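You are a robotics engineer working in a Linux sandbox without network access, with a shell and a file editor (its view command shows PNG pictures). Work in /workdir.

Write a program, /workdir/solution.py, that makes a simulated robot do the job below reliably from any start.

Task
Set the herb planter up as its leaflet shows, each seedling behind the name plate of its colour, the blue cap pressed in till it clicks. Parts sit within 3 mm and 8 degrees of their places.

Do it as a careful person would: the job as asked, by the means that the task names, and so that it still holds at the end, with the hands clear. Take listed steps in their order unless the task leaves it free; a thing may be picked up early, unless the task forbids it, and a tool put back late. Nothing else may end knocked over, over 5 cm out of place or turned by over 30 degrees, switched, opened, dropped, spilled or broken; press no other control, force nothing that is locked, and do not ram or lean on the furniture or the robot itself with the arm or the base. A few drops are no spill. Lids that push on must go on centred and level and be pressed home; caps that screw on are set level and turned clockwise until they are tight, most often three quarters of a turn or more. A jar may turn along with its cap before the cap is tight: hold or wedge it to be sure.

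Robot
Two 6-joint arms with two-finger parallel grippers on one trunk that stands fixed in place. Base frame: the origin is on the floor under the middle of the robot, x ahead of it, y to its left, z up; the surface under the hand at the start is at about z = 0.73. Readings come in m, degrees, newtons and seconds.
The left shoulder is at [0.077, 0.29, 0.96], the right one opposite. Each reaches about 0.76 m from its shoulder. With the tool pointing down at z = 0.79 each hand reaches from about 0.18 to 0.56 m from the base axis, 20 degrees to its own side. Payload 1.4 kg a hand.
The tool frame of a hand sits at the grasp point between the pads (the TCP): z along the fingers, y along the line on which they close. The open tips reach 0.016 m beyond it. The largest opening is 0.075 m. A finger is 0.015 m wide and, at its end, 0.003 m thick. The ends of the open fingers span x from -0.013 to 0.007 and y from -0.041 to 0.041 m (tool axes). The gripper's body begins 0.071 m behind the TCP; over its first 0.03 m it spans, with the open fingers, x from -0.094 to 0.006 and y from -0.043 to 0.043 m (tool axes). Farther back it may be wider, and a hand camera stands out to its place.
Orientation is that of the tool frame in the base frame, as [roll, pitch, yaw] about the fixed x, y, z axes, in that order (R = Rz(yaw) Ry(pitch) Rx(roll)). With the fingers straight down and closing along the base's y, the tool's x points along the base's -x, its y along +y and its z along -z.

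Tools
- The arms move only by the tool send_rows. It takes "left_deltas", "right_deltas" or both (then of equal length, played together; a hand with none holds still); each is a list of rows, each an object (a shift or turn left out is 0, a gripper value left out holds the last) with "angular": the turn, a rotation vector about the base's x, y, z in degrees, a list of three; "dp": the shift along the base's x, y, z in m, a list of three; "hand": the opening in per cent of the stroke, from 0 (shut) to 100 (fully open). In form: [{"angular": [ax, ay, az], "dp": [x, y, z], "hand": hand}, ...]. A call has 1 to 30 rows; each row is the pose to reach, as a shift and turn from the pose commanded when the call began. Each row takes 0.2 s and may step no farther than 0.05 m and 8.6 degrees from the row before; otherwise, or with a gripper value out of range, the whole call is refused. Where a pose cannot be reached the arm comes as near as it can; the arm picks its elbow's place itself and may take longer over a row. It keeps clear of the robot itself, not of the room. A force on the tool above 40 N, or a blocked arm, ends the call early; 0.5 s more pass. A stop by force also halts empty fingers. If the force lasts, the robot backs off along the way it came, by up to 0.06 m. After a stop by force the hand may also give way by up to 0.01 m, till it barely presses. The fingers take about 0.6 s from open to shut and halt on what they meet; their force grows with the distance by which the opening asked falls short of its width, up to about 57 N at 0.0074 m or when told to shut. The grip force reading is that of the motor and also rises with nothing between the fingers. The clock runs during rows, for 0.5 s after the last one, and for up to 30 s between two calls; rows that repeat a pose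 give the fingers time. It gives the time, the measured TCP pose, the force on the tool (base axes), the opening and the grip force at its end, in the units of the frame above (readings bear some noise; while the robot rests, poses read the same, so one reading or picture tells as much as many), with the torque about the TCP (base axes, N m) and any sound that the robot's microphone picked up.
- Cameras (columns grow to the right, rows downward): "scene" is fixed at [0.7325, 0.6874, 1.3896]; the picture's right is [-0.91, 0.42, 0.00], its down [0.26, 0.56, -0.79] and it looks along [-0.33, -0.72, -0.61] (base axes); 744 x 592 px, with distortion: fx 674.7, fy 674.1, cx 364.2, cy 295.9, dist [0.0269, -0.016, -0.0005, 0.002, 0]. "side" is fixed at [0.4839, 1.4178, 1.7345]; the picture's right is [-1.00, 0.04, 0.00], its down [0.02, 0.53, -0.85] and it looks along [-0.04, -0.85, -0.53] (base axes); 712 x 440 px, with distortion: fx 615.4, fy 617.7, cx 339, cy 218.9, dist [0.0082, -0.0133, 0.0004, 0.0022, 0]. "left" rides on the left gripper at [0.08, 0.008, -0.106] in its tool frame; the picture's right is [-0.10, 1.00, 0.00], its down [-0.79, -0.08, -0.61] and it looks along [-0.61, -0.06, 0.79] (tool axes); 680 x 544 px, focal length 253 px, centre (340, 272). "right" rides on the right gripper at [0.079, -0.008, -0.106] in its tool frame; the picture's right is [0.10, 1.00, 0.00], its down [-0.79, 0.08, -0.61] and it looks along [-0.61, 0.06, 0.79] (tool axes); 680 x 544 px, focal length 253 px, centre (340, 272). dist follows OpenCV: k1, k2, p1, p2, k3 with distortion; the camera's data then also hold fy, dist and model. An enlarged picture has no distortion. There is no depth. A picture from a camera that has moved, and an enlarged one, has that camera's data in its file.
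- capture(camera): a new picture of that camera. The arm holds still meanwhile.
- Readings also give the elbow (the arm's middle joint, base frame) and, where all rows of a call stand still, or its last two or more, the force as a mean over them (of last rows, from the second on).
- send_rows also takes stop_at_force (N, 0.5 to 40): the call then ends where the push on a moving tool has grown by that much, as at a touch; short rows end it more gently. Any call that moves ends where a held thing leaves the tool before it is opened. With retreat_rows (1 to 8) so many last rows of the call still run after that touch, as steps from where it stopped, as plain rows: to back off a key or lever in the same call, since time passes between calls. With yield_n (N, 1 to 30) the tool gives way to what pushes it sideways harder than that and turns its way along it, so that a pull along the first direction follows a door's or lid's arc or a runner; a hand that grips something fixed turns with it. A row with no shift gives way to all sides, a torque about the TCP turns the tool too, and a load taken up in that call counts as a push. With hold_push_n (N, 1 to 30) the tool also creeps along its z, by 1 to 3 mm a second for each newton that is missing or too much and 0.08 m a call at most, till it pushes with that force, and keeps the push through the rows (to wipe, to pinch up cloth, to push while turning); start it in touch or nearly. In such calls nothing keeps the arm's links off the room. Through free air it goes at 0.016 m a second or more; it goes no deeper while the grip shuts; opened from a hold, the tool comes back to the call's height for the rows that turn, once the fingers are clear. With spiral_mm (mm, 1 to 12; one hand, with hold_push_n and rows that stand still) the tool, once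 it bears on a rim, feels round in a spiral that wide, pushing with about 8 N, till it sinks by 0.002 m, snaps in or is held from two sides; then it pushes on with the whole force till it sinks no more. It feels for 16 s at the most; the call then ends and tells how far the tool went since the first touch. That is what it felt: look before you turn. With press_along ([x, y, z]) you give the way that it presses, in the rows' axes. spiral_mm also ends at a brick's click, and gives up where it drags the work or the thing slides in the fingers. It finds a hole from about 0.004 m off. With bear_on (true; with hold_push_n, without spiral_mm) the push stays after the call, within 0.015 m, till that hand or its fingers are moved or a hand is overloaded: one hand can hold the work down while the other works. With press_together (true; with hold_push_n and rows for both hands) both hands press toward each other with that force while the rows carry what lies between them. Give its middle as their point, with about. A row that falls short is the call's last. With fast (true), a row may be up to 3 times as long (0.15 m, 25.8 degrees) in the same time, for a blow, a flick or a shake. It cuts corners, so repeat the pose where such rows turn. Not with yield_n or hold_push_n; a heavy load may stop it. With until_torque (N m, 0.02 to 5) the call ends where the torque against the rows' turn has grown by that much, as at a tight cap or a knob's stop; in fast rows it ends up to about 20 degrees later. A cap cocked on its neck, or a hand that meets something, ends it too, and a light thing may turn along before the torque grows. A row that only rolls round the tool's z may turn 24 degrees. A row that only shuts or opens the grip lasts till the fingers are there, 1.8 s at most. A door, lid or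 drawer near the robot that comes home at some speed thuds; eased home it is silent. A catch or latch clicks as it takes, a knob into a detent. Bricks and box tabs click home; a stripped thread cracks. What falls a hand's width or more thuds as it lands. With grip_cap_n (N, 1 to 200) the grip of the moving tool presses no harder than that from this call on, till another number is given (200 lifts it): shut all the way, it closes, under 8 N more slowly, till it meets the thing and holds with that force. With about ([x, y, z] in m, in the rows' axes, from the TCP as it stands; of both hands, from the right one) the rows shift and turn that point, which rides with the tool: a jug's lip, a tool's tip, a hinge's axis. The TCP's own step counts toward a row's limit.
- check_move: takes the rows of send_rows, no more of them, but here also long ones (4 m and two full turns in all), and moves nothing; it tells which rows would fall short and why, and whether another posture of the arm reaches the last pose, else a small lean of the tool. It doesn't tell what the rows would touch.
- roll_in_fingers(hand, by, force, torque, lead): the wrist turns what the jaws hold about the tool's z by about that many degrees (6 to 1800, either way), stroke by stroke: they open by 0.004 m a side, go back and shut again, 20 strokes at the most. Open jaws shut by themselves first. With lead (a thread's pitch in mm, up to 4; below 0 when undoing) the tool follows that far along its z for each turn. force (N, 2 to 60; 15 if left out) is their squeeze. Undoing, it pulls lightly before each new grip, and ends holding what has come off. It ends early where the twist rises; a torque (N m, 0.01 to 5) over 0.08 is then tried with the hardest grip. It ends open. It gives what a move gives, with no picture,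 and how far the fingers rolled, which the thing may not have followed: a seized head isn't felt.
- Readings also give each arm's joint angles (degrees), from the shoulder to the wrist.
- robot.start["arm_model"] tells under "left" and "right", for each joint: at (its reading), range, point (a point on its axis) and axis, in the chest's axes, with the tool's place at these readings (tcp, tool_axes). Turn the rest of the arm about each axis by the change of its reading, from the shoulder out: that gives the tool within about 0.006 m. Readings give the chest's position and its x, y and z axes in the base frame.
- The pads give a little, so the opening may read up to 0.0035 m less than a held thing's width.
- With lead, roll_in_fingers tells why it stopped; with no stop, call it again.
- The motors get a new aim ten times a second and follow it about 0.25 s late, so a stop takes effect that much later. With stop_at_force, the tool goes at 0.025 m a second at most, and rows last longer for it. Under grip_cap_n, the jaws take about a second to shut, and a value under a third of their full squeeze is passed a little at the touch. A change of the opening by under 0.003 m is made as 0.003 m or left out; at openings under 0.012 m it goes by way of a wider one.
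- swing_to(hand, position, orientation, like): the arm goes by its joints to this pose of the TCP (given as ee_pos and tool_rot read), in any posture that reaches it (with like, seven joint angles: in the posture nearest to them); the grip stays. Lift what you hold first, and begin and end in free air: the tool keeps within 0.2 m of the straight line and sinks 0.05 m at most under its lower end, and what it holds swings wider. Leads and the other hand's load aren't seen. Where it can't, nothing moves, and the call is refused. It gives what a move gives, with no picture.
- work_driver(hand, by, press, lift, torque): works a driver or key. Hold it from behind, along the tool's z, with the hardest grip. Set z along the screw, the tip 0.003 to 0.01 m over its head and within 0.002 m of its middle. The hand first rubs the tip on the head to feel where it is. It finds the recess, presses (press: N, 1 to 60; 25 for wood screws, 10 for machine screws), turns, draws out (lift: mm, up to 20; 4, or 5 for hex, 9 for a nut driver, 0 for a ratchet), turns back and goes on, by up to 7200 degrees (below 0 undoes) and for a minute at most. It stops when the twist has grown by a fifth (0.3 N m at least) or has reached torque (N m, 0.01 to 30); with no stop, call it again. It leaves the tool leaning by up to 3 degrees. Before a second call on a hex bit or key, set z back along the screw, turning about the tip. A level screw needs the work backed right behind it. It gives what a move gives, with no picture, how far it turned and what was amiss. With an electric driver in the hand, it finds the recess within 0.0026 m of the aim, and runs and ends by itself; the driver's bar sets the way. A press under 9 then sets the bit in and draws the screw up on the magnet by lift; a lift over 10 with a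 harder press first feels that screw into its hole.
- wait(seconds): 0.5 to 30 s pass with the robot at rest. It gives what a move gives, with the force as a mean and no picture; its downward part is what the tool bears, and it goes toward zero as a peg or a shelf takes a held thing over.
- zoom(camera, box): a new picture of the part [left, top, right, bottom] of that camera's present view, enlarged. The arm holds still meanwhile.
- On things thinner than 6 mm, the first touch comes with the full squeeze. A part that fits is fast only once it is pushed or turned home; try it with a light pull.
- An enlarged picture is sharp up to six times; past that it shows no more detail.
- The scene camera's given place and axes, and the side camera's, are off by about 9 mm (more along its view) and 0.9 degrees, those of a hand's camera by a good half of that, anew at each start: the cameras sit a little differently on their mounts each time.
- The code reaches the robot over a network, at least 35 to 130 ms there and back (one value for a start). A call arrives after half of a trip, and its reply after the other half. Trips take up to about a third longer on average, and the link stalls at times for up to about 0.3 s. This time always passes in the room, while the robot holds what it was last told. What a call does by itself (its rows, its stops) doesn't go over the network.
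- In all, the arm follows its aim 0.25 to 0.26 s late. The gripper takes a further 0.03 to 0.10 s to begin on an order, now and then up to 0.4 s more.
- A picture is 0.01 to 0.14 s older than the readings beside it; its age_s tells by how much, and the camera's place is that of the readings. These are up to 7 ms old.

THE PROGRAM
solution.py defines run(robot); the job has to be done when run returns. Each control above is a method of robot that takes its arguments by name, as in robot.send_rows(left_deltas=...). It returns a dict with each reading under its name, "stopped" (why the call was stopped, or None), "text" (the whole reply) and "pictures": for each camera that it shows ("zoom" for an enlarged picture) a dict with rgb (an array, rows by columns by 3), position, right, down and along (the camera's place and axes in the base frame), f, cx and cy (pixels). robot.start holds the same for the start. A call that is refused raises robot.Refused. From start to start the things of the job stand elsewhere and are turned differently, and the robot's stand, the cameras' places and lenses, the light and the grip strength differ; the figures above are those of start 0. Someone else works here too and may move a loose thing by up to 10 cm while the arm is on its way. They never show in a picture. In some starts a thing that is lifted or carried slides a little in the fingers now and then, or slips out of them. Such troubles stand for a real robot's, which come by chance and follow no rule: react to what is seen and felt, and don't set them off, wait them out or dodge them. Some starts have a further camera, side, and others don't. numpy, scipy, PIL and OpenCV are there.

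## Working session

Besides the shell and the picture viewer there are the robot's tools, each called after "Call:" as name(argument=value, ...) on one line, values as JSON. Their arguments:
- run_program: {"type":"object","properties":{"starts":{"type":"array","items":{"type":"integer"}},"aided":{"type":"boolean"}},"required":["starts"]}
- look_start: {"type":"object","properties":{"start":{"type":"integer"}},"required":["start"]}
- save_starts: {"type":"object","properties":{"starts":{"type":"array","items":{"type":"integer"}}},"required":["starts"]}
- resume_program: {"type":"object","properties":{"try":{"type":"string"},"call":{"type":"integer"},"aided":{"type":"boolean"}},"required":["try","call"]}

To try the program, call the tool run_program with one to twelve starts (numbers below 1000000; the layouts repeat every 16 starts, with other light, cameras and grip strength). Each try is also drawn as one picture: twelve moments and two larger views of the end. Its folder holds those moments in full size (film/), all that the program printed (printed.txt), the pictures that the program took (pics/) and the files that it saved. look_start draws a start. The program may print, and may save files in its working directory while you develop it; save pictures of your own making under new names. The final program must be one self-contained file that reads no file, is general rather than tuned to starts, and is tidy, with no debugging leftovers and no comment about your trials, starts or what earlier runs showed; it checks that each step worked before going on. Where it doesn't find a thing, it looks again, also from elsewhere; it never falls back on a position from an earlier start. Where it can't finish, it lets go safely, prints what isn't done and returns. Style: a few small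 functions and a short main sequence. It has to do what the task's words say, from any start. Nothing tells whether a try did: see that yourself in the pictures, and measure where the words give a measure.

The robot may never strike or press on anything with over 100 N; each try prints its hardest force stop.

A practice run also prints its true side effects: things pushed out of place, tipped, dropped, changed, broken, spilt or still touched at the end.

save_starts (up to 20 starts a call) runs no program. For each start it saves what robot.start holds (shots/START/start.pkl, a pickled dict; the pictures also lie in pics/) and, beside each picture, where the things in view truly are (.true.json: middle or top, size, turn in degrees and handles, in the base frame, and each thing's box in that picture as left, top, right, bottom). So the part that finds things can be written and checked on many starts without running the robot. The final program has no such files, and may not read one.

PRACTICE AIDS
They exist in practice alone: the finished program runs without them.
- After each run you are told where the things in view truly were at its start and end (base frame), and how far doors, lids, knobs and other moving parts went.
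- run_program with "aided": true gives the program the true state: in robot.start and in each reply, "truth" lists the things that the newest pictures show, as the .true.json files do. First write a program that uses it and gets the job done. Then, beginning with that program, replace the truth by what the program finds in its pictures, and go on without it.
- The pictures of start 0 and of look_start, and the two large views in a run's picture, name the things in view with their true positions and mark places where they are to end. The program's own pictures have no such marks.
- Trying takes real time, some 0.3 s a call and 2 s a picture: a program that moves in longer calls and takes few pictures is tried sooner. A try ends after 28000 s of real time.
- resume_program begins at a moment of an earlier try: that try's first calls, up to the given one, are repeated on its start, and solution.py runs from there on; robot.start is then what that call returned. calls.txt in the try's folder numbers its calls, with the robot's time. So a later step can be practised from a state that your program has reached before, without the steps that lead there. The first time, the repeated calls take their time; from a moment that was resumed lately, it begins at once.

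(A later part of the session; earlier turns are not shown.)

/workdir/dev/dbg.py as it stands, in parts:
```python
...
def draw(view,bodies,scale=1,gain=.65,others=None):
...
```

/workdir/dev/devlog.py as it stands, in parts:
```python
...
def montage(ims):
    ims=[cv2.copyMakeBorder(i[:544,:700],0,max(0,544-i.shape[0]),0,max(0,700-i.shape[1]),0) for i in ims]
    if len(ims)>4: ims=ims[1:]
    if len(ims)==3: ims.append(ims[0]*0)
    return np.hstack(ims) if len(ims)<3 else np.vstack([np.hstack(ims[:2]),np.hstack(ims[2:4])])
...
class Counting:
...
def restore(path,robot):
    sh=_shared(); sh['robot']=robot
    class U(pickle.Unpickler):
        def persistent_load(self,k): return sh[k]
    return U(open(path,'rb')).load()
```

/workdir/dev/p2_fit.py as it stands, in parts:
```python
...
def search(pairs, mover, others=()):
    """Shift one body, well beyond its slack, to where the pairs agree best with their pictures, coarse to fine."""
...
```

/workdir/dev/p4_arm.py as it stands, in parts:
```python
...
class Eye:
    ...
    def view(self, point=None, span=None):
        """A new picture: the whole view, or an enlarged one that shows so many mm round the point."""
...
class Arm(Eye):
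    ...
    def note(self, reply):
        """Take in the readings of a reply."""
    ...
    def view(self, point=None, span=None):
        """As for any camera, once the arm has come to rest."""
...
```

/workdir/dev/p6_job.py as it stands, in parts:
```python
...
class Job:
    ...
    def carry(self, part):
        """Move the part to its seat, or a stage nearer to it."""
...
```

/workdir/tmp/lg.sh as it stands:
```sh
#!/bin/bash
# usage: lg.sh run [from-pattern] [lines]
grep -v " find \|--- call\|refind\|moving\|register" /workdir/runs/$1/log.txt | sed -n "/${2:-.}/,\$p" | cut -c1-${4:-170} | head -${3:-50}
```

Call:
run_program(starts=[157,174,170,164,167,172])

```text
start 157: the program ran to its end; ended at 714 s after 718 calls; force stops 0; side effects: none; picture: runs/036_start157/film.png
truly, at the start (base frame, m): planter lid middle [0.585, -0.151, 0.738], turned 36.0 degrees; growing cup middle [0.599, 0.225, 0.752], turned -54.0 degrees; basil seedling middle [0.317, -0.216, 0.772], turned -138.0 degrees; basil name plate middle [0.366, 0.035, 0.754], turned -137.0 degrees; growing cup middle [0.695, 0.111, 0.752], turned -116.0 degrees; chives seedling middle [0.368, -0.192, 0.772], turned -148.0 degrees; chives name plate middle [0.475, 0.138, 0.754], turned -137.0 degrees; growing cup middle [0.747, 0.019, 0.752], turned 21.0 degrees; thyme seedling middle [0.319, -0.135, 0.772], turned -150.0 degrees; thyme name plate middle [0.421, 0.087, 0.754], turned -137.0 degrees; dipstick middle [0.272, -0.048, 0.77], turned -130.0 degrees; filler cap middle [0.246, -0.138, 0.74], turned -155.0 degrees; label rack middle [0.421, 0.087, 0.738], turned -137.0 degrees; dipstick block middle [0.272, -0.048, 0.744], turned -130.0 degrees; planter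 trough middle [0.464, -0.026, 0.761], turned -135.0 degrees; wooden tray middle [0.17, -0.339, 0.747], turned -135.0 degrees
truly, at the end (base frame, m): planter lid middle [0.474, -0.036, 0.793], turned -135.0 degrees; growing cup middle [0.493, -0.017, 0.787], turned -78.0 degrees; basil seedling middle [0.54, 0.028, 0.811], turned -150.0 degrees; basil name plate middle [0.501, 0.068, 0.756], turned -135.0 degrees; growing cup middle [0.539, 0.029, 0.787], turned -128.0 degrees; chives seedling middle [0.493, -0.017, 0.811], turned -135.0 degrees; chives name plate middle [0.456, 0.022, 0.756], turned -135.0 degrees; growing cup middle [0.447, -0.062, 0.787], turned -32.0 degrees; thyme seedling middle [0.448, -0.062, 0.811], turned -150.0 degrees; thyme name plate middle [0.41, -0.023, 0.756], turned -135.0 degrees; dipstick middle [0.392, -0.118, 0.783], turned -143.0 degrees; filler cap middle [0.413, -0.097, 0.804], turned 143.0 degrees; wooden tray middle [0.17, -0.339, 0.747], turned -135.0 degrees; label rack middle [0.422, 0.086, 0.738], turned -137.0 degrees; dipstick block middle [0.275, -0.044, 0.744], turned -130.0 degrees; planter trough middle [0.464, -0.026, 0.761], turned -135.0 degrees
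The planter is set up.

start 174: the program ran to its end; ended at 680 s after 657 calls; force stops 0; side effects: none; picture: runs/036_start174/film.png
truly, at the start (base frame, m): planter lid middle [0.63, 0.162, 0.738], turned 161.0 degrees; growing cup middle [0.321, 0.142, 0.752], turned -22.0 degrees; basil seedling middle [0.677, -0.07, 0.772], turned 136.0 degrees; basil name plate middle [0.431, -0.077, 0.754], turned -40.0 degrees; growing cup middle [0.398, 0.315, 0.752], turned 107.0 degrees; chives seedling middle [0.723, -0.026, 0.772], turned 45.0 degrees; chives name plate middle [0.317, 0.02, 0.754], turned -40.0 degrees; growing cup middle [0.268, 0.22, 0.752], turned -89.0 degrees; thyme seedling middle [0.618, -0.116, 0.772], turned -16.0 degrees; thyme name plate middle [0.374, -0.029, 0.754], turned -40.0 degrees; dipstick middle [0.522, -0.172, 0.77], turned -50.0 degrees; filler cap middle [0.58, -0.226, 0.74], turned -65.0 degrees; lemon jar middle [0.247, 0.325, 0.753], turned -45.0 degrees; plum jar middle [0.187, 0.265, 0.753], turned -63.0 degrees; fig jar middle [0.308, 0.385, 0.753], turned -27.0 degrees; label rack middle [0.374, -0.029, 0.738], turned -40.0 degrees
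truly, at the end (base frame, m): planter lid middle [0.531, 0.05, 0.793], turned -45.0 degrees; growing cup middle [0.511, 0.069, 0.787], turned -34.0 degrees; basil seedling middle [0.468, 0.115, 0.811], turned 149.0 degrees; basil name plate middle [0.427, 0.076, 0.756], turned -45.0 degrees; growing cup middle [0.467, 0.114, 0.787], turned 59.0 degrees; chives seedling middle [0.512, 0.068, 0.811], turned 54.0 degrees; chives name plate middle [0.473, 0.031, 0.756], turned -45.0 degrees; growing cup middle [0.557, 0.024, 0.787], turned -148.0 degrees; thyme seedling middle [0.559, 0.025, 0.811], turned 7.0 degrees; thyme name plate middle [0.518, -0.014, 0.756], turned -44.0 degrees; dipstick middle [0.613, -0.033, 0.783], turned -39.0 degrees; filler cap middle [0.592, -0.011, 0.804], turned -59.0 degrees; address label middle [0.368, 0.495, 0.805], turned -45.0 degrees; fig jar middle [0.308, 0.385, 0.753], turned -27.0 degrees; lemon jar middle [0.247, 0.325, 0.753], turned -45.0 degrees; lime jar middle [0.247, 0.445, 0.753], turned -36.0 degrees
Not seen in place: basil plate, chives plate, lid.

start 170: the program ran to its end; ended at 1108 s after 1126 calls; force stops 0; side effects: none; picture: runs/036_start170/film.png
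truly, at the start (base frame, m): planter lid middle [0.672, 0.112, 0.738], turned 135.0 degrees; growing cup middle [0.265, 0.153, 0.752], turned -84.0 degrees; basil seedling middle [0.702, -0.122, 0.772], turned 90.0 degrees; basil name plate middle [0.441, -0.088, 0.754], turned -62.0 degrees; growing cup middle [0.376, 0.159, 0.752], turned -45.0 degrees; chives seedling middle [0.718, -0.027, 0.772], turned -141.0 degrees; chives name plate middle [0.371, 0.044, 0.754], turned -62.0 degrees; growing cup middle [0.396, 0.291, 0.752], turned 10.0 degrees; thyme seedling middle [0.624, -0.107, 0.772], turned 152.0 degrees; thyme name plate middle [0.406, -0.022, 0.754], turned -62.0 degrees; dipstick middle [0.538, -0.114, 0.77], turned -75.0 degrees; filler cap middle [0.593, -0.222, 0.74], turned -19.0 degrees; plum jar middle [0.187, 0.265, 0.753], turned -63.0 degrees; lemon jar middle [0.247, 0.325, 0.753], turned -45.0 degrees; label rack middle [0.406, -0.022, 0.738], turned -62.0 degrees; planter trough middle [0.52, 0.04, 0.761], turned -45.0 degrees
truly, at the end (base frame, m): planter lid middle [0.672, 0.112, 0.738], turned 135.0 degrees; growing cup middle [0.265, 0.153, 0.752], turned -84.0 degrees; basil seedling middle [0.702, -0.122, 0.772], turned 90.0 degrees; basil name plate middle [0.443, -0.09, 0.754], turned -63.0 degrees; growing cup middle [0.376, 0.159, 0.752], turned -45.0 degrees; chives seedling middle [0.718, -0.027, 0.772], turned -141.0 degrees; chives name plate middle [0.474, 0.03, 0.756], turned -44.0 degrees; growing cup middle [0.396, 0.291, 0.752], turned 10.0 degrees; thyme seedling middle [0.624, -0.107, 0.772], turned 152.0 degrees; thyme name plate middle [0.407, -0.022, 0.754], turned -63.0 degrees; dipstick middle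 [0.538, -0.114, 0.77], turned -75.0 degrees; filler cap middle [0.593, -0.222, 0.74], turned -19.0 degrees; address label middle [0.368, 0.495, 0.805], turned -45.0 degrees; fig jar middle [0.308, 0.385, 0.753], turned -27.0 degrees; lemon jar middle [0.247, 0.325, 0.753], turned -45.0 degrees; lime jar middle [0.247, 0.445, 0.753], turned -36.0 degrees
Looking again, as the basil plate does not go in.
Looking again, as the basil plate does not go in.
Looking again, as the basil plate does not go in.
Looking again, as the basil plate does not go in.
Looking again, as the basil plate does not go in.
Looking again, as the basil plate does not go in.
Looking again, as the basil plate does not go in.
Looking again, as the basil plate does not go in.
Looking again, as the basil plate does not go in.
Looking again, as the basil plate does not go in.
Looking again, as the basil plate does not go in.
Looking again, as the basil plate does not go in.
Looking again, as the basil plate does not go in.
Looking again, as the basil plate does not go in.
Looking again, as the basil plate does not go in.
Not seen in place: basil plate, thyme plate, lid, cap, dipstick, cup 1, cup 2, cup 3, basil seedling, chives seedling, thyme seedling.

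start 164: the program ran to its end; ended at 660 s after 617 calls; force stops 0; side effects: none; picture: runs/036_start164/film.png
truly, at the start (base frame, m): planter lid middle [0.626, 0.033, 0.738], turned -38.0 degrees; growing cup middle [0.242, 0.07, 0.752], turned 48.0 degrees; basil seedling middle [0.663, -0.143, 0.772], turned -50.0 degrees; basil name plate middle [0.427, -0.11, 0.754], turned -32.0 degrees; growing cup middle [0.403, 0.156, 0.752], turned 139.0 degrees; chives seedling middle [0.728, -0.18, 0.772], turned -151.0 degrees; chives name plate middle [0.3, -0.031, 0.754], turned -32.0 degrees; growing cup middle [0.31, 0.111, 0.752], turned -69.0 degrees; thyme seedling middle [0.678, -0.225, 0.772], turned -59.0 degrees; thyme name plate middle [0.363, -0.07, 0.754], turned -32.0 degrees; dipstick middle [0.499, -0.219, 0.77], turned -48.0 degrees; filler cap middle [0.551, -0.271, 0.74], turned -78.0 degrees; plum jar middle [0.187, 0.194, 0.753], turned -63.0 degrees; label rack middle [0.363, -0.07, 0.738], turned -32.0 degrees; lemon jar middle [0.247, 0.255, 0.753], turned -45.0 degrees; planter trough middle [0.52, -0.031, 0.761], turned -45.0 degrees
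truly, at the end (base frame, m): planter lid middle [0.531, -0.021, 0.793], turned -45.0 degrees; growing cup middle [0.557, -0.047, 0.787], turned -24.0 degrees; basil seedling middle [0.466, 0.043, 0.811], turned -62.0 degrees; basil name plate middle [0.427, 0.006, 0.756], turned -45.0 degrees; growing cup middle [0.511, -0.001, 0.787], turned 112.0 degrees; chives seedling middle [0.512, -0.002, 0.811], turned -128.0 degrees; chives name plate middle [0.472, -0.04, 0.756], turned -45.0 degrees; growing cup middle [0.466, 0.044, 0.787], turned -81.0 degrees; thyme seedling middle [0.558, -0.047, 0.811], turned -49.0 degrees; thyme name plate middle [0.518, -0.085, 0.756], turned -45.0 degrees; dipstick middle [0.613, -0.103, 0.783], turned -75.0 degrees; filler cap middle [0.591, -0.082, 0.804], turned -79.0 degrees; address label middle [0.368, 0.424, 0.805], turned -45.0 degrees; fig jar middle [0.308, 0.315, 0.753], turned -27.0 degrees; lime jar middle [0.247, 0.375, 0.753], turned -36.0 degrees; label feeder middle [0.386, 0.443, 0.767], turned -45.0 degrees
Looking again, as the cup 2 is not where it was.
The planter is set up.

start 167: the program ran to its end; ended at 674 s after 649 calls; force stops 0; side effects: none; picture: runs/036_start167/film.png
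truly, at the start (base frame, m): planter lid middle [0.647, -0.061, 0.738], turned 89.0 degrees; growing cup middle [0.475, 0.211, 0.752], turned 129.0 degrees; basil seedling middle [0.492, -0.219, 0.772], turned -115.0 degrees; basil name plate middle [0.336, -0.005, 0.754], turned -81.0 degrees; growing cup middle [0.569, 0.176, 0.752], turned 0.0 degrees; chives seedling middle [0.577, -0.16, 0.772], turned 90.0 degrees; chives name plate middle [0.312, 0.143, 0.754], turned -81.0 degrees; growing cup middle [0.494, 0.303, 0.752], turned 16.0 degrees; thyme seedling middle [0.402, -0.17, 0.772], turned -99.0 degrees; thyme name plate middle [0.324, 0.069, 0.754], turned -81.0 degrees; dipstick middle [0.299, -0.096, 0.77], turned -67.0 degrees; filler cap middle [0.382, -0.241, 0.74], turned -48.0 degrees; dipstick block middle [0.299, -0.096, 0.744], turned -67.0 degrees; label rack middle [0.324, 0.069, 0.738], turned -81.0 degrees; planter trough middle [0.446, 0.01, 0.761], turned -90.0 degrees; plum jar middle [0.37, 0.405, 0.753], turned -108.0 degrees
truly, at the end (base frame, m): planter lid middle [0.46, 0.011, 0.793], turned -90.0 degrees; growing cup middle [0.46, -0.024, 0.787], turned 98.0 degrees; basil seedling middle [0.461, 0.103, 0.811], turned -79.0 degrees; basil name plate middle [0.406, 0.103, 0.756], turned -90.0 degrees; growing cup middle [0.46, 0.102, 0.787], turned -71.0 degrees; chives seedling middle [0.461, 0.037, 0.811], turned 127.0 degrees; chives name plate middle [0.406, 0.039, 0.756], turned -89.0 degrees; growing cup middle [0.461, 0.038, 0.787], turned -68.0 degrees; thyme seedling middle [0.461, -0.024, 0.811], turned -81.0 degrees; thyme name plate middle [0.406, -0.026, 0.756], turned -90.0 degrees; dipstick middle [0.461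, -0.105, 0.783], turned -18.0 degrees; filler cap middle [0.46, -0.075, 0.804], turned -59.0 degrees; plum jar middle [0.37, 0.405, 0.753], turned -108.0 degrees; lemon jar middle [0.455, 0.405, 0.753], turned -90.0 degrees; cherry jar middle [0.37, 0.49, 0.753], turned -117.0 degrees; wooden tray middle [0.46, -0.42, 0.747], turned -90.0 degrees
The planter is set up.

start 172: the program ran to its end; ended at 591 s after 554 calls; force stops 0; side effects: none; picture: runs/036_start172/film.png
truly, at the start (base frame, m): planter lid middle [0.467, 0.259, 0.738], turned 118.0 degrees; growing cup middle [0.199, 0.132, 0.752], turned -124.0 degrees; basil seedling middle [0.614, 0.033, 0.772], turned -35.0 degrees; basil name plate middle [0.338, -0.07, 0.754], turned -52.0 degrees; growing cup middle [0.314, 0.182, 0.752], turned 150.0 degrees; chives seedling middle [0.62, -0.09, 0.772], turned -170.0 degrees; chives name plate middle [0.246, 0.048, 0.754], turned -52.0 degrees; growing cup middle [0.267, 0.296, 0.752], turned -50.0 degrees; thyme seedling middle [0.56, -0.12, 0.772], turned -174.0 degrees; thyme name plate middle [0.292, -0.011, 0.754], turned -52.0 degrees; dipstick middle [0.458, -0.105, 0.77], turned -69.0 degrees; filler cap middle [0.485, -0.167, 0.74], turned -36.0 degrees; lemon jar middle [0.177, 0.325, 0.753], turned -45.0 degrees; plum jar middle [0.117, 0.265, 0.753], turned -63.0 degrees; label rack middle [0.292, -0.011, 0.738], turned -52.0 degrees; planter trough middle [0.45, 0.04, 0.761], turned -45.0 degrees
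truly, at the end (base frame, m): planter lid middle [0.46, 0.05, 0.793], turned -45.0 degrees; growing cup middle [0.485, 0.025, 0.787], turned -32.0 degrees; basil seedling middle [0.395, 0.115, 0.811], turned -26.0 degrees; basil name plate middle [0.356, 0.077, 0.756], turned -46.0 degrees; growing cup middle [0.439, 0.07, 0.787], turned 128.0 degrees; chives seedling middle [0.44, 0.071, 0.811], turned -146.0 degrees; chives name plate middle [0.402, 0.031, 0.756], turned -44.0 degrees; growing cup middle [0.394, 0.116, 0.787], turned -101.0 degrees; thyme seedling middle [0.486, 0.025, 0.811], turned -162.0 degrees; thyme name plate middle [0.447, -0.014, 0.756], turned -44.0 degrees; dipstick middle [0.542, -0.032, 0.783], turned -57.0 degrees; filler cap middle [0.52, -0.01, 0.804], turned -24.0 degrees; address label middle [0.297, 0.495, 0.805], turned -45.0 degrees; fig jar middle [0.237, 0.385, 0.753], turned -27.0 degrees; lemon jar middle [0.177, 0.325, 0.753], turned -45.0 degrees; label feeder middle [0.315, 0.513, 0.767], turned -45.0 degrees
The planter is set up.
```

```bash
cd /workdir; tmp/lg.sh 036_start170 "." 62 170; echo; tail -22 runs/036_start174/log.txt | cut -c1-420
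```

```text
[1 53s] chives plate left final width 4 depth 10 [-42.3 412.9 -18.6 170.3   1.5  18.9] [-35.3 503.5 -16.6 169.8  -0.3   8.3]
[2 66s] pick 2 1.02 [-7.4 -5.7 44.1 -0.2 -0.8 -1.6] [ 0.8 -6.4 -2.6  0.1  1.7  1.9]
[3 71s] pick 2 0.97 [ 0.4  2.2 -0.5  0.1  0.3 -0.2] [ 1.1 -6.4 -2.5  0.1  1.8  1.9]
[3 73s] held 3.20 1.03 [ 0.1  1.1  0.1  0.5 -0.1  0.3]
[4 84s] hover [-0.9 -0.1 20.  -0.2 -0.4 -0.9] 1.19 [ 97. 105.  92.  98.  57.] [ 0.7  1.  -0.8  0.3 -0.1  1.2]
[5 97s] hover [ 0.1 -1.   1.  -0.2  0.2  0. ] 1.16 [ 75. 103.  86.  89.  71.] [ 0.8  1.  -0.8  0.2 -0.   1.3]
[6 106s] hover [ 0.4  0.3 -0.7  0.2 -0.  -0.2] 1.17 [99. 94. 84. 92. 65.] [ 0.8  1.  -0.8  0.5 -0.2  1.3]
[6 107s] slid down 1 [18.   0.1  5.7]
[6 109s] slid on [19.8 -1.1  3.9] [-23.7  -1.1  10.7]
[6 110s] slid on [19.8  0.1  3.9] [-23.7   0.1  10.9]
[6 111s] slid on [22.6 -0.7  4.7] [-20.9  -0.7  11.2]
[6 113s] slid in [22.9  0.4  1.8] [-20.8   0.4   7.1]
[6 114s] slid in [23.3 -0.3 -0. ] [-20.4  -0.4   5. ]
[6 116s] lower 0.00 [-1.1  1.1  0.1 -0.1 -0.   0.1]
[7 123s] placed [ 95. 103.  83.  96.  80.] [-0.2  0.6 -0.4  0.6 -0.6  0.9]
[7 123s] basil plate left final width 4 depth 10 [-45.3 513.7 -14.8 155.9   6.   15.2] [-30.9 397.9 -12.8 155.5   4.4  11.6]
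[8 128s] pick 2 1.02 [-0.8  0.6 50.2  1.   0.2 -0.7] [ 0.7 -4.6 -3.3  0.7  1.4  1.7]
[9 133s] pick 2 0.96 [-0.3  1.5  0.4 -0.5 -0.1 -0.1] [ 0.9 -5.2 -3.2  0.6  1.7  1.8]
[9 136s] held 2.90 0.80 [-0.   0.8 -0.   0.6  0.   0.2]
[10 147s] hover [ 4.1 -0.1 21.6 -0.2  0.5 -0.9] 1.21 [97. 96. 69. 73. 46.] [-0.4  0.7 -0.7  0.9 -0.3  0.9]
[11 157s] hover [-0.   0.2  0.1  0.6  0.3 -0.1] 1.20 [102. 101.  77.  86.  82.] [-0.5  0.8 -1.3  1.6 -0.6  0.9]
[11 159s] slid down -1 [18.6  0.5  8.9]
[11 162s] slid sway [20.7 -1.7  9. ]
[12 169s] hover [ 3.5  1.5 10.5  0.2 -0.4 -0.5] 1.21 [102. 102.  68.  71.  63.] [-0.6  0.8 -1.4  1.6 -0.6  1. ]
[13 177s] hover [-0.7  1.   0.3  0.8  0.2 -0.3] 1.22 [104. 106.  77.  85.  78.] [-0.7  0.9 -1.3  1.7 -0.5  0.9]
[14 186s] hover [ 0.2 -0.7 -0.5  0.3 -0.1 -0.2] 1.20 [ 96. 102.  71.  75.  75.] [-0.5  1.  -1.5  1.9 -0.6  0.8]
[14 188s] slid down -1 [18.4 -0.7  8.8]
[14 191s] slid sway [20.9 -1.1  8.8]
[15 198s] hover [ 4.   1.4  9.8  0.  -0.1 -0.2] 1.20 [101. 104.  67.  71.  49.] [-0.5  0.9 -1.4  1.8 -0.9  1. ]
[16 206s] hover [ 0.3 -0.1  0.9  0.  -0.2  0. ] 1.19 [102. 100.  68.  72.  78.] [-0.6  1.  -1.3  1.8 -0.6  0.7]
[16 208s] slid down -1 [18.6 -0.9  8.7]
[16 211s] slid sway [21.3 -0.6  8.7]
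[16 211s] TROUBLE the basil plate does not go in
[18 234s] hover [ 0.5  5.3 14.6 -0.7  0.  -0.5] 1.20 [102. 102.  75.  79.  55.] [-0.6  0.8 -1.4  1.3 -0.6  0.9]
[19 242s] hover [-0.3 -0.4  1.3  0.5  0.3 -0.3] 1.19 [ 96. 103.  74.  76.  70.] [-0.6  0.8 -1.3  1.7 -0.4  0.9]
[19 244s] slid down -1 [18.2  0.1  8.5]
[19 247s] slid sway [20.6 -2.2  8.7]
[20 255s] hover [ 3.2  1.  10.2  0.2 -0.1 -0.4] 1.19 [103. 104.  61.  64.  58.] [-0.5  0.9 -1.4  1.8 -0.8  1. ]
[21 263s] hover [ 0.   0.6  0.2  0.7 -0.  -0.3] 1.20 [104. 105.  76.  79.  83.] [-0.5  0.9 -1.4  1.8 -0.6  0.8]
[21 265s] slid down -1 [18.4  1.   8.7]
[21 268s] slid sway [20.3 -1.3  8.6]
[22 276s] hover [ 4.   1.1  9.1  0.2 -0.6 -0.3] 1.22 [103. 104.  69.  65.  63.] [-0.5  0.9 -1.4  1.7 -0.6  1. ]
[23 284s] hover [-0.5  0.9  1.6  0.3  0.4 -0.4] 1.21 [101.  97.  71.  78.  76.] [-0.5  0.9 -1.5  1.8 -0.6  0.8]
[24 294s] hover [ 0.4  0.1 -0.4  0.3  0.   0.4] 1.20 [97. 99. 71. 76. 76.] [-0.5  1.  -1.4  1.8 -0.7  0.8]
[24 296s] slid down -1 [17.7  0.   9. ]
[24 299s] slid sway [19.9 -2.4  9. ]
[24 299s] TROUBLE the basil plate does not go in
[26 323s] hover [ 0.5  7.  14.7 -0.1  0.2 -0.8] 1.20 [103. 106.  74.  77.  53.] [-0.5  0.9 -1.3  1.8 -0.8  1. ]
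[27 330s] hover [ 0.4  0.2 -0.3  0.1 -0.1  0.1] 1.22 [102. 105.  79.  76.  82.] [-0.4  0.9 -1.5  1.7 -0.6  0.9]
[27 332s] slid down -1 [17.6 -0.1  8.7]
[27 335s] slid sway [20.4 -0.3  8.5]
[28 343s] hover [ 4.6  0.5  8.4  0.2 -0.5 -0.2] 1.19 [ 96. 101.  68.  68.  62.] [-0.4  1.  -1.4  1.8 -0.8  0.9]
[29 351s] hover [-0.1 -0.3  1.8  0.   0.1 -0.2] 1.20 [104. 106.  65.  74.  70.] [-0.5  0.9 -1.3  1.8 -0.6  0.9]
[29 353s] slid down -1 [19.3 -0.   8.5]
[29 357s] slid sway [21.7 -0.9  8.3]
[30 370s] hover [ 4.2  1.3  9.1 -0.1 -0.3 -0.3] 1.21 [102. 101.  67.  72.  50.] [-0.5  0.9 -1.4  1.8 -0.7  1. ]
[31 377s] hover [-0.7 -0.7  2.5 -0.1 -0.  -0.1] 1.21 [102. 102.  65.  74.  66.] [-0.4  1.  -1.6  1.8 -0.8  0.9]
[31 379s] slid down -1 [18.4 -0.7  8.8]
[31 382s] slid sway [20.9 -1.   8.8]
[31 382s] TROUBLE the basil plate does not go in
[33 405s] hover [ 1.2  7.5 13.   0.   0.6 -0.7] 1.19 [103. 105.  68.  68.  55.] [-0.3  0.9 -1.3  1.8 -1.   0.9]
[34 414s] hover [ 0.7  0.2  0.5  0.4 -0.2 -0.1] 1.20 [ 97. 100.  73.  77.  74.] [-0.4  1.  -1.4  1.9 -0.8  0.7]

[72 719s] moving [ 0.2  0.9  0.2  0.1 -0.1  0.1]
[73 725s] hover [ 1.2 -0.5 -0.2 -0.3  0.2 -0.2] 0.96 [ 84.  85. 106. 106.  96.] [-2.  -0.9  1.6  0.3 -0.1 -0. ]
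[73 728s] lower 6.00 [ 1.2  0.6  0.5 -0.3  0.1  0. ]
[73 731s] moving [-0.2 -0.3  0.2 -0.1  0.1 -0. ]
[74 736s] placed [96. 92. 84. 87. 92.] [ 0.6 -0.5  1.4 -0.7  0.7 -0. ]
[74 736s] --- call 609 chives seedling
[74 738s] chives seedling right final width 32 depth 9 [ 21.1 584.6 -46.6 117.7  -7.2  -1.1] [ 39.9 449.4  -7.1 117.5   1.2   4. ]
[74 741s] moving [ 0.7  0.5  0.3  0.1 -0.4  0.4]
[75 743s] pick 2 0.99 [-0.5  4.2 47.   0.2  0.5  0. ] [ 0.2  7.3 -5.5  2.3 -0.5 -3.2]
[76 747s] pick 2 1.05 [ 0.3 -1.   4.2  0.3 -0.6  0.1] [ 0.2  5.9 -5.8  1.7 -0.6 -3.2]
[77 750s] pick 2 1.04 [ 0.5 -0.8 -1.8 -0.1  0.4 -0.1] [ 0.2  6.9 -4.9  2.3 -0.6 -3.2]
[77 753s] held 31.50 1.05 [-0.3 -1.4 -0.2 -0.3  0.1  0.8]
[77 758s] moving [ 0.4  0.3  0.5  0.  -0.2  0.2]
[77 764s] refind chives seedling 0.56 0.61 [ 0.2 -0.   0.2 -0.  -0.1  0. ]
[78 765s] hover [-2.4 -1.2 18.  -0.3  0.4 -0.5] 0.93 [ 93. 105. 104. 102.  94.] [-0.1 -1.4  0.9 -0.4 -0.2  0.9]
[79 775s] hover [ 0.5 -0.2  1.2 -0.3  0.1 -0.2] 0.95 [105.  89. 107. 107.  73.] [-0.4 -1.3  0.8 -0.3  0.2  0.6]
[79 778s] lower 1.00 [-0.3 -0.9  0.5 -0.2  0.1  0.3]
[79 780s] moving [-0.2 -0.2 -0.3 -0.1  0.1  0. ]
[79 786s] realign [76. 75. 82.]
[79 787s] refind chives seedling 0.69 0.79 [-0.6 -1.9  0.3 -2.9  0.9  0.1]
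[80 787s] placed [ 54.  63.  98. 102.  68.] [-0.4 -2.6  1.9 -1.9  0.9  0. ]
[81 796s] end basil plate [ 3.2  0.1 -0.5  0.   0.5 -0.4] chives plate [ 3.2  0.3 -0.6 -0.2  0.3 -0.8] thyme plate [ 2.4  0.3 -0.2 -0.1  0.4 -0.5] lid [-2.7  0.4 -0.1 -0.2  0.  -0.4] cap [-0.1 -0.2  0.3  0.1  0.1 -0. ] dipstick [-0.2 -1.8  0.2 -0.8  0.3  0. ] cup 1 [1.  0.6 0.3 0.2 0.  0. ] cup 2 [-0.3 -0.7  0.3  0.2 -0.1 -0. ] cup 3 [ 1.1  0.5  0.4  0.1 -0.1 -0. ] basil seedling [ 0.9 -0.3  0.5 -0.5  0.3 -0. ] chive
```

View /workdir/runs/036_start170/o014.jpg

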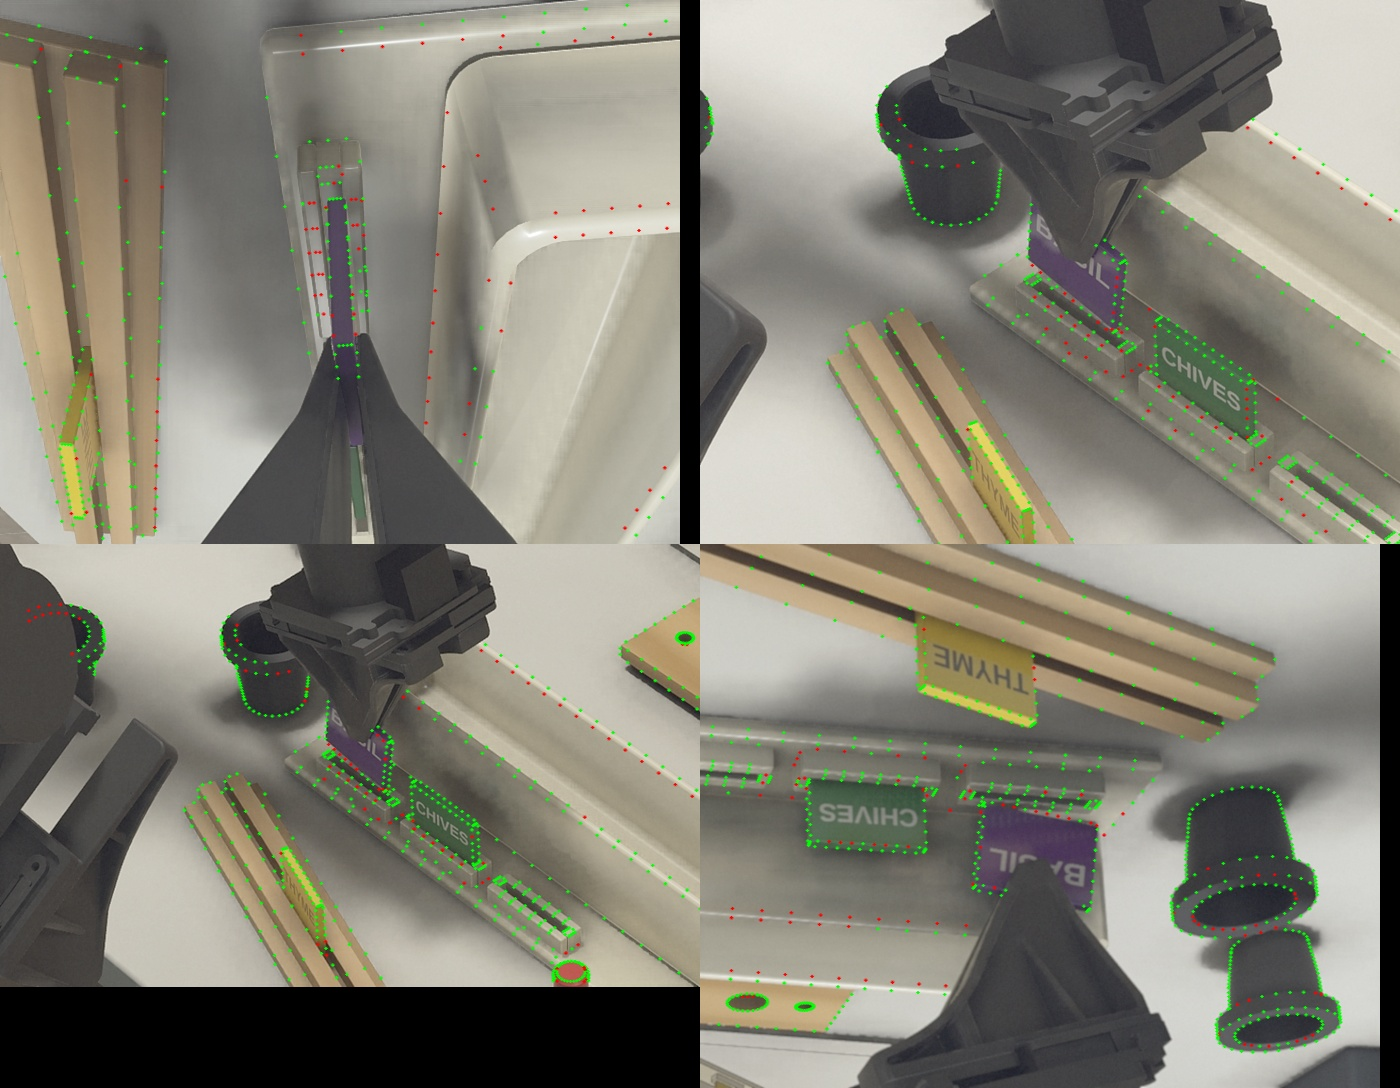

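```bash
cd /workdir; cat > tmp/slid.py <<'E'
import re,glob,collections,numpy as np,sys
for f in sorted(glob.glob('/workdir/runs/0*/log.txt')):
    run=f.split('/')[-2]
    if int(run[:3])<int(sys.argv[1]): continue
    s=''
    for l in open(f):
        m=re.search(r'(\w+) plate (left|right) final',l)
        if m: s+=f' {m.group(1)[0]}{m.group(2)[0].upper()}:'
        m=re.search(r'slid down (-?1) \[(.*?)\]',l)
        if m: v=np.array(m.group(2).split(),float); s+=('+' if v[2]<7.5 else f'x({v[1]:.1f})')
        m=re.search(r'slid sway \[(.*?)\]',l)
        if m: v=np.array(m.group(1).split(),float); s+='S' if v[2]<7.5 else 's'
    if s: print(run,s[:150])
E
python3 tmp/slid.py 24; grep -n "" runs/036_start170/calls.txt | sed -n 60,110p | cut -c1-110
```

```text
024_start100  bR: cR: tR:
024_start102  bL: cL: tR:
024_start103  bL: cL: tR:
024_start105  bL: cL: tL:
024_start106  bL: cL: tL:
024_start108  bL: cR: tL:
024_start110  bL: cL: tL:
024_start111  bL: cL: tR:
024_start96  bL: cL: tR:
024_start97  bL: cL: tL:
024_start98  bL: cL: tR:
024_start99  bL: cL: tL:
025_start112  bL:S cL:S tR:
025_start113  bL:S cL:S tL:SS
025_start115  bL: cL:S
025_start118  bL:s cL:s tR:
025_start121  bL:S cL:SSS
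025_start126  bL:S cL:SSsS
026_start113  bL:+ cL:+ tL:+++
026_start115  bL:+ cL:+ tL:+
026_start121  bL:+ cL:+ tL:+
026_start126  bL:+ cL:+ tL:+
026_start129  bL:+ cL:+ tL:++++x(0.7)s+x(-0.0)S
026_start131  bL:+ cL:+ tL:x(0.6)S+x(0.4)S
028_start130  bL:+ cL:+ tR:+
028_start134  bL:+ cL:+ tR:+
028_start141  bL:x(-0.3)sx(-0.7)s+ cL:+ tR:+
028_start143  bL:+ cL:+ cL:x(0.0)sx(-0.4)sx(-0.1)sx(-0.5)s+ cL:+ cL:+ cR:+ cR:+ cR:+ cR:+
028_start144  bL:+ cL:+ tR:x(-0.5)s+
028_start147  bL:+ cL:+ tL:+
029_start143  bL:x(1.7)S cL:x(-0.5)s+ tR:+
030_start138  bL:+ cL:+ tL:+
030_start143  bL:+ cL:+ tR:+
030_start147  bL:+ cL:x(-1.3)s+ tL:+
030_start149  bR:+ cR:+ tR:+
033_start143  tR:+ bL:+ cL:x(-1.0)s+
033_start147  cL:+ tL:+ bL:x(-0.1)S
033_start149  cR:x(1.4)S tR:+ bR:+
033_start152  cR:x(-0.5)s+ bR:+ tR:+
033_start157  bL:+ tR:x(-0.8)s+ cL:+
033_start165  cR:x(-0.7)s+ tR:x(-0.9)s+ bR:x(0.7)S
036_start157  bL:x(3.3)sx(-0.7)s+ tR:+ cL:+
036_start164  cR:+ tR:+ bR:+
036_start167  cL:+ tR:+ bL:+
036_start170  cL:+ bL:x(0.5)sx(-0.7)sx(-0.9)sx(0.1)sx(1.0)sx(0.0)sx(-0.1)sx(-0.0)sx(-0.7)sx(-0.1)sx(0.5)sx(0.3)sx(0.1)sx(-0.5)sx(0.1)sx(-0.5)sx(-0.4)sx(0.6)sx(-0.2
036_start172  cL:+ bL:+ tL:+
036_start174  cL:+ tL:+ bL:+
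60:60 75.3 s send_rows
61:61 76.5 s send_rows
62:62 78.4 s send_rows
63:63 79.5 s wait
64:64 80.6 s wait
65:65 80.7 s capture
66:66 80.8 s zoom
67:67 81.0 s zoom
68:68 81.1 s zoom
69:69 81.2 s zoom
70:70 84.9 s send_rows
71:71 86.0 s wait
72:72 87.2 s wait
73:73 87.3 s capture
74:74 87.4 s zoom
75:75 90.6 s send_rows
76:76 91.8 s wait
77:77 92.9 s wait
78:78 93.0 s capture
79:79 93.1 s zoom
80:80 94.6 s send_rows
81:81 95.8 s wait
82:82 95.9 s zoom
83:83 97.8 s send_rows
84:84 100.5 s send_rows
85:85 101.6 s wait
86:86 102.7 s wait
87:87 102.8 s capture
88:88 102.9 s zoom
89:89 103.0 s zoom
90:90 103.2 s zoom
91:91 103.3 s zoom
92:92 107.0 s send_rows
93:93 108.1 s wait
94:94 109.2 s wait
95:95 109.3 s capture
96:96 109.4 s zoom
97:97 109.5 s zoom
98:98 109.7 s zoom
99:99 109.8 s zoom
100:100 112.6 s send_rows
101:101 116.4 s send_rows
102:102 117.8 s send_rows
103:103 119.0 s wait
104:104 119.1 s capture
105:105 119.2 s zoom
106:106 119.3 s zoom
107:107 119.4 s zoom
108:108 119.6 s zoom
109:109 122.5 s send_rows
110:110 123.7 s wait
```

```bash
cd /workdir; ls runs/036_start170/*.pkl | head -30 | xargs -n1 basename | tr '\n' ' '; grep -- "--- call" runs/036_start170/log.txt | head -4; cat > dev/exp.py <<'E'
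import p6_job,devlog,os,re,traceback,dbg
from p6_job import *
class Stop(Exception): pass
def run(robot):
  try:
    r=devlog.Counting(robot,68)
    job=devlog.restore('/workdir/runs/036_start170/cp68.pkl',r)
    part=job.kit['basil plate']; arm=job.arms[0]
    old=p6_job.log; n=[0]
    def lg(*a,**k):
        old(*a,**k)
        if a[0] in('slid down','slid sway'):
            n[0]+=1
            P=put(part.home,np.array([-20.,0,10]))
            vs=[e.view(P,70) for e in job.eyes]
            cv2.imwrite(f'x{n[0]}.jpg',devlog.montage([(255*(v.rgb[:,:,::-1]/255.)**.8).astype(np.uint8) for v in vs]))
            cv2.imwrite(f'y{n[0]}.jpg',devlog.montage([dbg.draw(v,arm.things,others=arm.things) for v in vs]))
            old('force',r.wait(seconds=.5)['left_wrist_force'])
            if a[0]=='slid sway': raise Stop
    p6_job.log=lg
    try: job.carry(part)
    except Stop: pass
  except Exception:
    devlog.log(traceback.format_exc()); raise
E
```

```text
cp1018.pkl cp149.pkl cp18.pkl cp216.pkl cp274.pkl cp349.pkl cp416.pkl cp482.pkl cp554.pkl cp619.pkl cp69.pkl cp694.pkl cp754.pkl cp821.pkl cp887.pkl cp952.pkl [1 53s] --- call 18 chives plate
[7 123s] --- call 69 basil plate
[17 222s] --- call 149 basil plate
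[25 311s] --- call 216 basil plate
```

```bash
cd /workdir; sed -i 's/robot,68/robot,69/; s/cp68/cp69/' dev/exp.py
```

```text
(no output)
```

Call:
resume_program(try="036_start170", call=69)

```text
start 170: the program ran to its end; ended at 134 s after 56 calls; force stops 0; side effects: none; picture: runs/037_start170/film.png
truly, at the start (base frame, m): planter lid middle [0.672, 0.112, 0.738], turned 135.0 degrees; growing cup middle [0.265, 0.153, 0.752], turned -84.0 degrees; basil seedling middle [0.702, -0.122, 0.772], turned 90.0 degrees; basil name plate middle [0.441, -0.088, 0.754], turned -62.0 degrees; growing cup middle [0.376, 0.159, 0.752], turned -45.0 degrees; chives seedling middle [0.718, -0.027, 0.772], turned -141.0 degrees; chives name plate middle [0.371, 0.044, 0.754], turned -62.0 degrees; growing cup middle [0.396, 0.291, 0.752], turned 10.0 degrees; thyme seedling middle [0.624, -0.107, 0.772], turned 152.0 degrees; thyme name plate middle [0.406, -0.022, 0.754], turned -62.0 degrees; dipstick middle [0.538, -0.114, 0.77], turned -75.0 degrees; filler cap middle [0.593, -0.222, 0.74], turned -19.0 degrees; plum jar middle [0.187, 0.265, 0.753], turned -63.0 degrees; lemon jar middle [0.247, 0.325, 0.753], turned -45.0 degrees; label rack middle [0.406, -0.022, 0.738], turned -62.0 degrees; planter trough middle [0.52, 0.04, 0.761], turned -45.0 degrees
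truly, at the end (base frame, m): planter lid middle [0.672, 0.112, 0.738], turned 135.0 degrees; growing cup middle [0.265, 0.153, 0.752], turned -84.0 degrees; basil seedling middle [0.702, -0.122, 0.772], turned 90.0 degrees; basil name plate middle [0.427, 0.076, 0.756], turned -44.0 degrees; growing cup middle [0.376, 0.159, 0.752], turned -45.0 degrees; chives seedling middle [0.718, -0.027, 0.772], turned -141.0 degrees; chives name plate middle [0.472, 0.031, 0.756], turned -44.0 degrees; growing cup middle [0.396, 0.291, 0.752], turned 10.0 degrees; thyme seedling middle [0.624, -0.107, 0.772], turned 152.0 degrees; thyme name plate middle [0.407, -0.022, 0.754], turned -63.0 degrees; dipstick middle [0.538, -0.114, 0.77], turned -75.0 degrees; filler cap middle [0.593, -0.222, 0.74], turned -19.0 degrees; planter trough middle [0.52, 0.04, 0.761], turned -45.0 degrees; label rack middle [0.407, -0.022, 0.738], turned -63.0 degrees; dipstick block middle [0.538, -0.114, 0.744], turned -75.0 degrees; plum jar middle [0.187, 0.265, 0.753], turned -63.0 degrees
```

```bash
cd /workdir; tmp/lg.sh 037_start170 . 30; ls runs/037_start170 | grep "^[xy]"
```

```text
[0 44s] basil plate left final width 4 depth 10 [-45.3 513.7 -14.8 155.9   6.   15.2] [-30.9 397.9 -12.8 155.5   4.4  11.6]
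[1 49s] pick 2 0.97 [ 1.  -0.5 50.6  0.6 -0.2 -0.7] [ 0.7 -4.1 -3.4  0.7  1.4  1.6]
[2 53s] pick 2 0.98 [-1.4  2.6  0.7 -0.3  0.2 -0.2] [ 0.9 -4.9 -2.9  0.6  1.7  1.8]
[3 56s] pick 2 0.98 [-0.4 -0.5  0.8 -0.1  0.3  0.5] [ 0.9 -5.2 -3.   0.6  1.7  1.8]
[3 58s] held 2.90 0.89 [ 0.  -0.8  0.  -0.9 -0.  -0.2]
[4 68s] hover [ 4.   0.7 23.6  0.8  0.5 -0.3] 1.20 [102. 105.  55.  58.  57.] [ 0.3 -0.6 -1.6 -0.3 -0.3 -0.5]
[5 77s] hover [ 0.1 -0.3  0.  -0.3 -0.  -0.4] 1.19 [ 95. 102.  86. 102.  77.] [ 0.4 -0.8 -2.  -0.2 -0.2  0.1]
[5 79s] slid down -1 [18.2 -0.1  4.9]
[5 85s] force [-0.1, 0.9, 1.1]
[5 86s] slid on [22.6  0.1  3.7] [-20.9   0.1  10.1]
[5 87s] slid on [22.7  0.4  3.9] [-20.8   0.4  10.5]
[5 90s] slid on [22.6 -0.3  3.7] [-20.9  -0.2  10.2]
[5 91s] slid in [22.4  0.1  0.7] [-21.3   0.3   6. ]
[5 92s] lower 0.00 [ 0.6 -0.4 -0.5  0.1  0.1  0.6]
[6 101s] placed [ 98. 106.  76.  88.  88.] [-0.3 -0.1 -0.4 -0.3 -0.5  0.8]
x1.jpg
y1.jpg
```

```bash
cd /workdir; cat > dev/exp.py <<'E'
import p6_job,devlog,os,re,traceback,dbg
from p6_job import *
def run(robot):
  try:
    r=devlog.Counting(robot,100)
    job=devlog.restore('/workdir/runs/036_start170/cp149.pkl',r)
    part=job.kit['basil plate']; arm=job.arms[0]
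    for a in job.arms: a.note(robot.start)
    P=put(part.home,np.array([-15.,0,10]))
    vs=[e.view(P,60) for e in job.eyes]
    ims=[(255*(v.rgb[:,:,::-1]/255.)**.8).astype(np.uint8) for v in vs]
    cv2.imwrite(f'x.jpg',devlog.montage(ims))
    log('force',r.wait(seconds=.5)['left_wrist_force'])
  except Exception:
    devlog.log(traceback.format_exc()); raise
E
```

```text
(no output)
```

Call:
resume_program(try="036_start170", call=100)

```text
start 170: the program ran to its end; ended at 114 s after 5 calls; force stops 0; side effects: hb name0 is still touched; picture: runs/038_start170/film.png
truly, at the start (base frame, m): planter lid middle [0.672, 0.112, 0.738], turned 135.0 degrees; growing cup middle [0.265, 0.153, 0.752], turned -84.0 degrees; basil seedling middle [0.702, -0.122, 0.772], turned 90.0 degrees; basil name plate middle [0.441, -0.088, 0.754], turned -62.0 degrees; growing cup middle [0.376, 0.159, 0.752], turned -45.0 degrees; chives seedling middle [0.718, -0.027, 0.772], turned -141.0 degrees; chives name plate middle [0.371, 0.044, 0.754], turned -62.0 degrees; growing cup middle [0.396, 0.291, 0.752], turned 10.0 degrees; thyme seedling middle [0.624, -0.107, 0.772], turned 152.0 degrees; thyme name plate middle [0.406, -0.022, 0.754], turned -62.0 degrees; dipstick middle [0.538, -0.114, 0.77], turned -75.0 degrees; filler cap middle [0.593, -0.222, 0.74], turned -19.0 degrees; plum jar middle [0.187, 0.265, 0.753], turned -63.0 degrees; lemon jar middle [0.247, 0.325, 0.753], turned -45.0 degrees; label rack middle [0.406, -0.022, 0.738], turned -62.0 degrees; planter trough middle [0.52, 0.04, 0.761], turned -45.0 degrees
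truly, at the end (base frame, m): planter lid middle [0.672, 0.112, 0.738], turned 135.0 degrees; growing cup middle [0.265, 0.153, 0.752], turned -84.0 degrees; basil seedling middle [0.702, -0.122, 0.772], turned 90.0 degrees; basil name plate middle [0.428, 0.077, 0.769], turned -43.0 degrees; growing cup middle [0.376, 0.159, 0.752], turned -45.0 degrees; chives seedling middle [0.718, -0.027, 0.772], turned -141.0 degrees; chives name plate middle [0.472, 0.031, 0.756], turned -44.0 degrees; growing cup middle [0.396, 0.291, 0.752], turned 10.0 degrees; thyme seedling middle [0.624, -0.107, 0.772], turned 152.0 degrees; thyme name plate middle [0.407, -0.022, 0.754], turned -63.0 degrees; dipstick middle [0.538, -0.114, 0.77], turned -75.0 degrees; filler cap middle [0.593, -0.222, 0.74], turned -19.0 degrees; planter trough middle [0.52, 0.04, 0.761], turned -45.0 degrees; label rack middle [0.407, -0.022, 0.738], turned -63.0 degrees; dipstick block middle [0.538, -0.114, 0.744], turned -75.0 degrees; plum jar middle [0.187, 0.265, 0.753], turned -63.0 degrees
```

View /workdir/runs/038_start170/x.jpg

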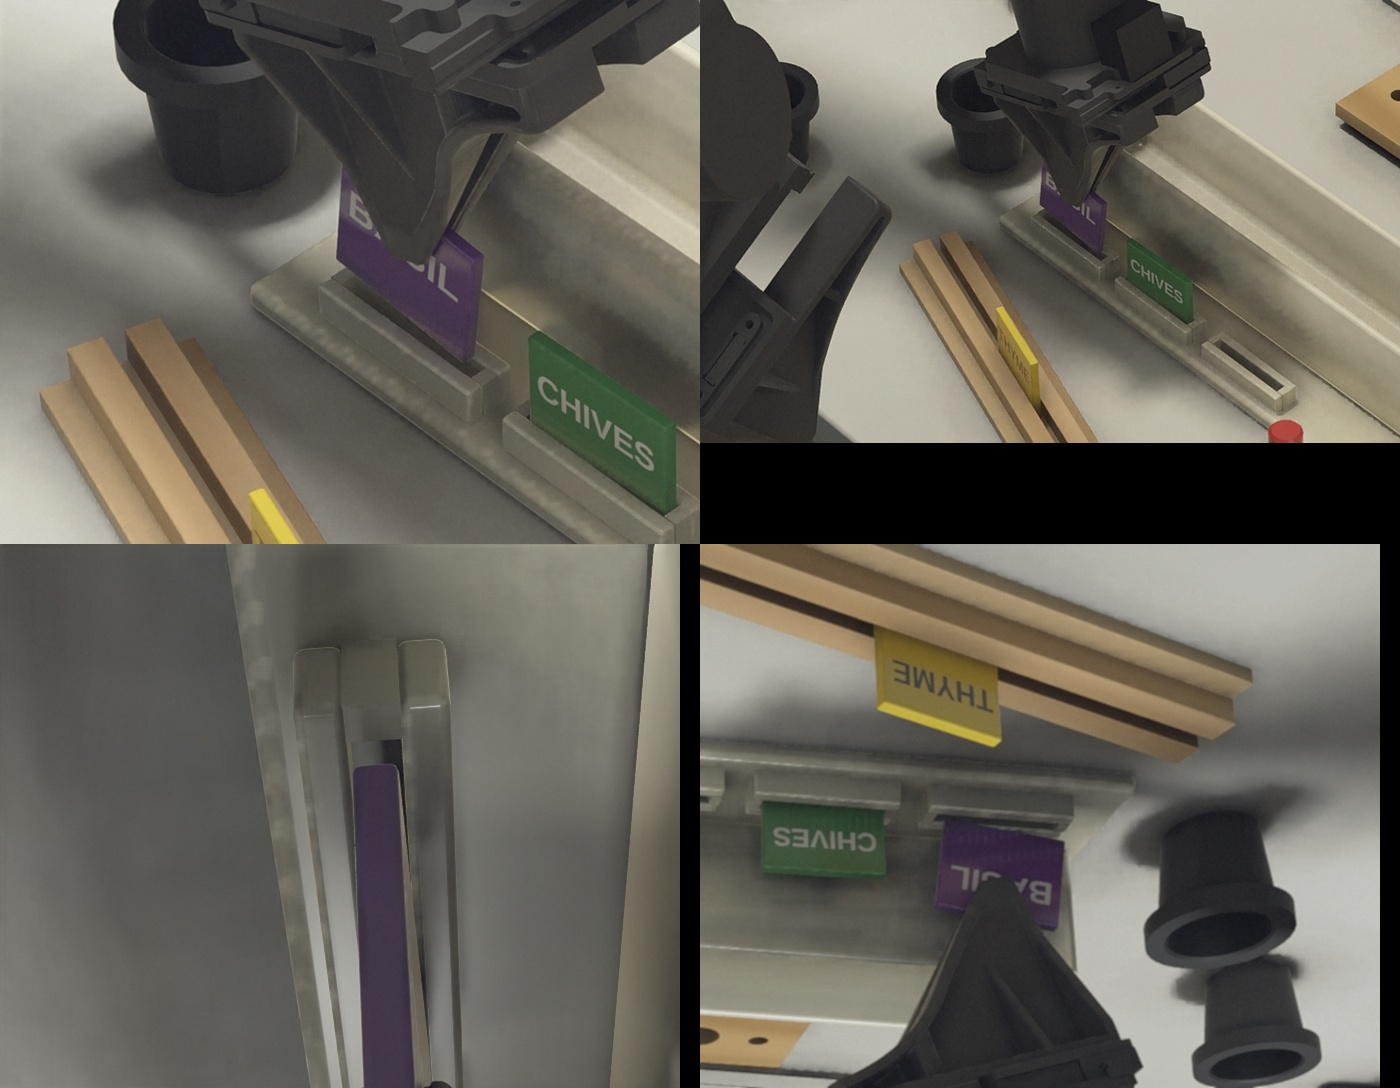

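```bash
cd /workdir; cat runs/038_start170/log.txt
```

```text
[0 24s] force [-1.6, 1.4, 11.2]
```

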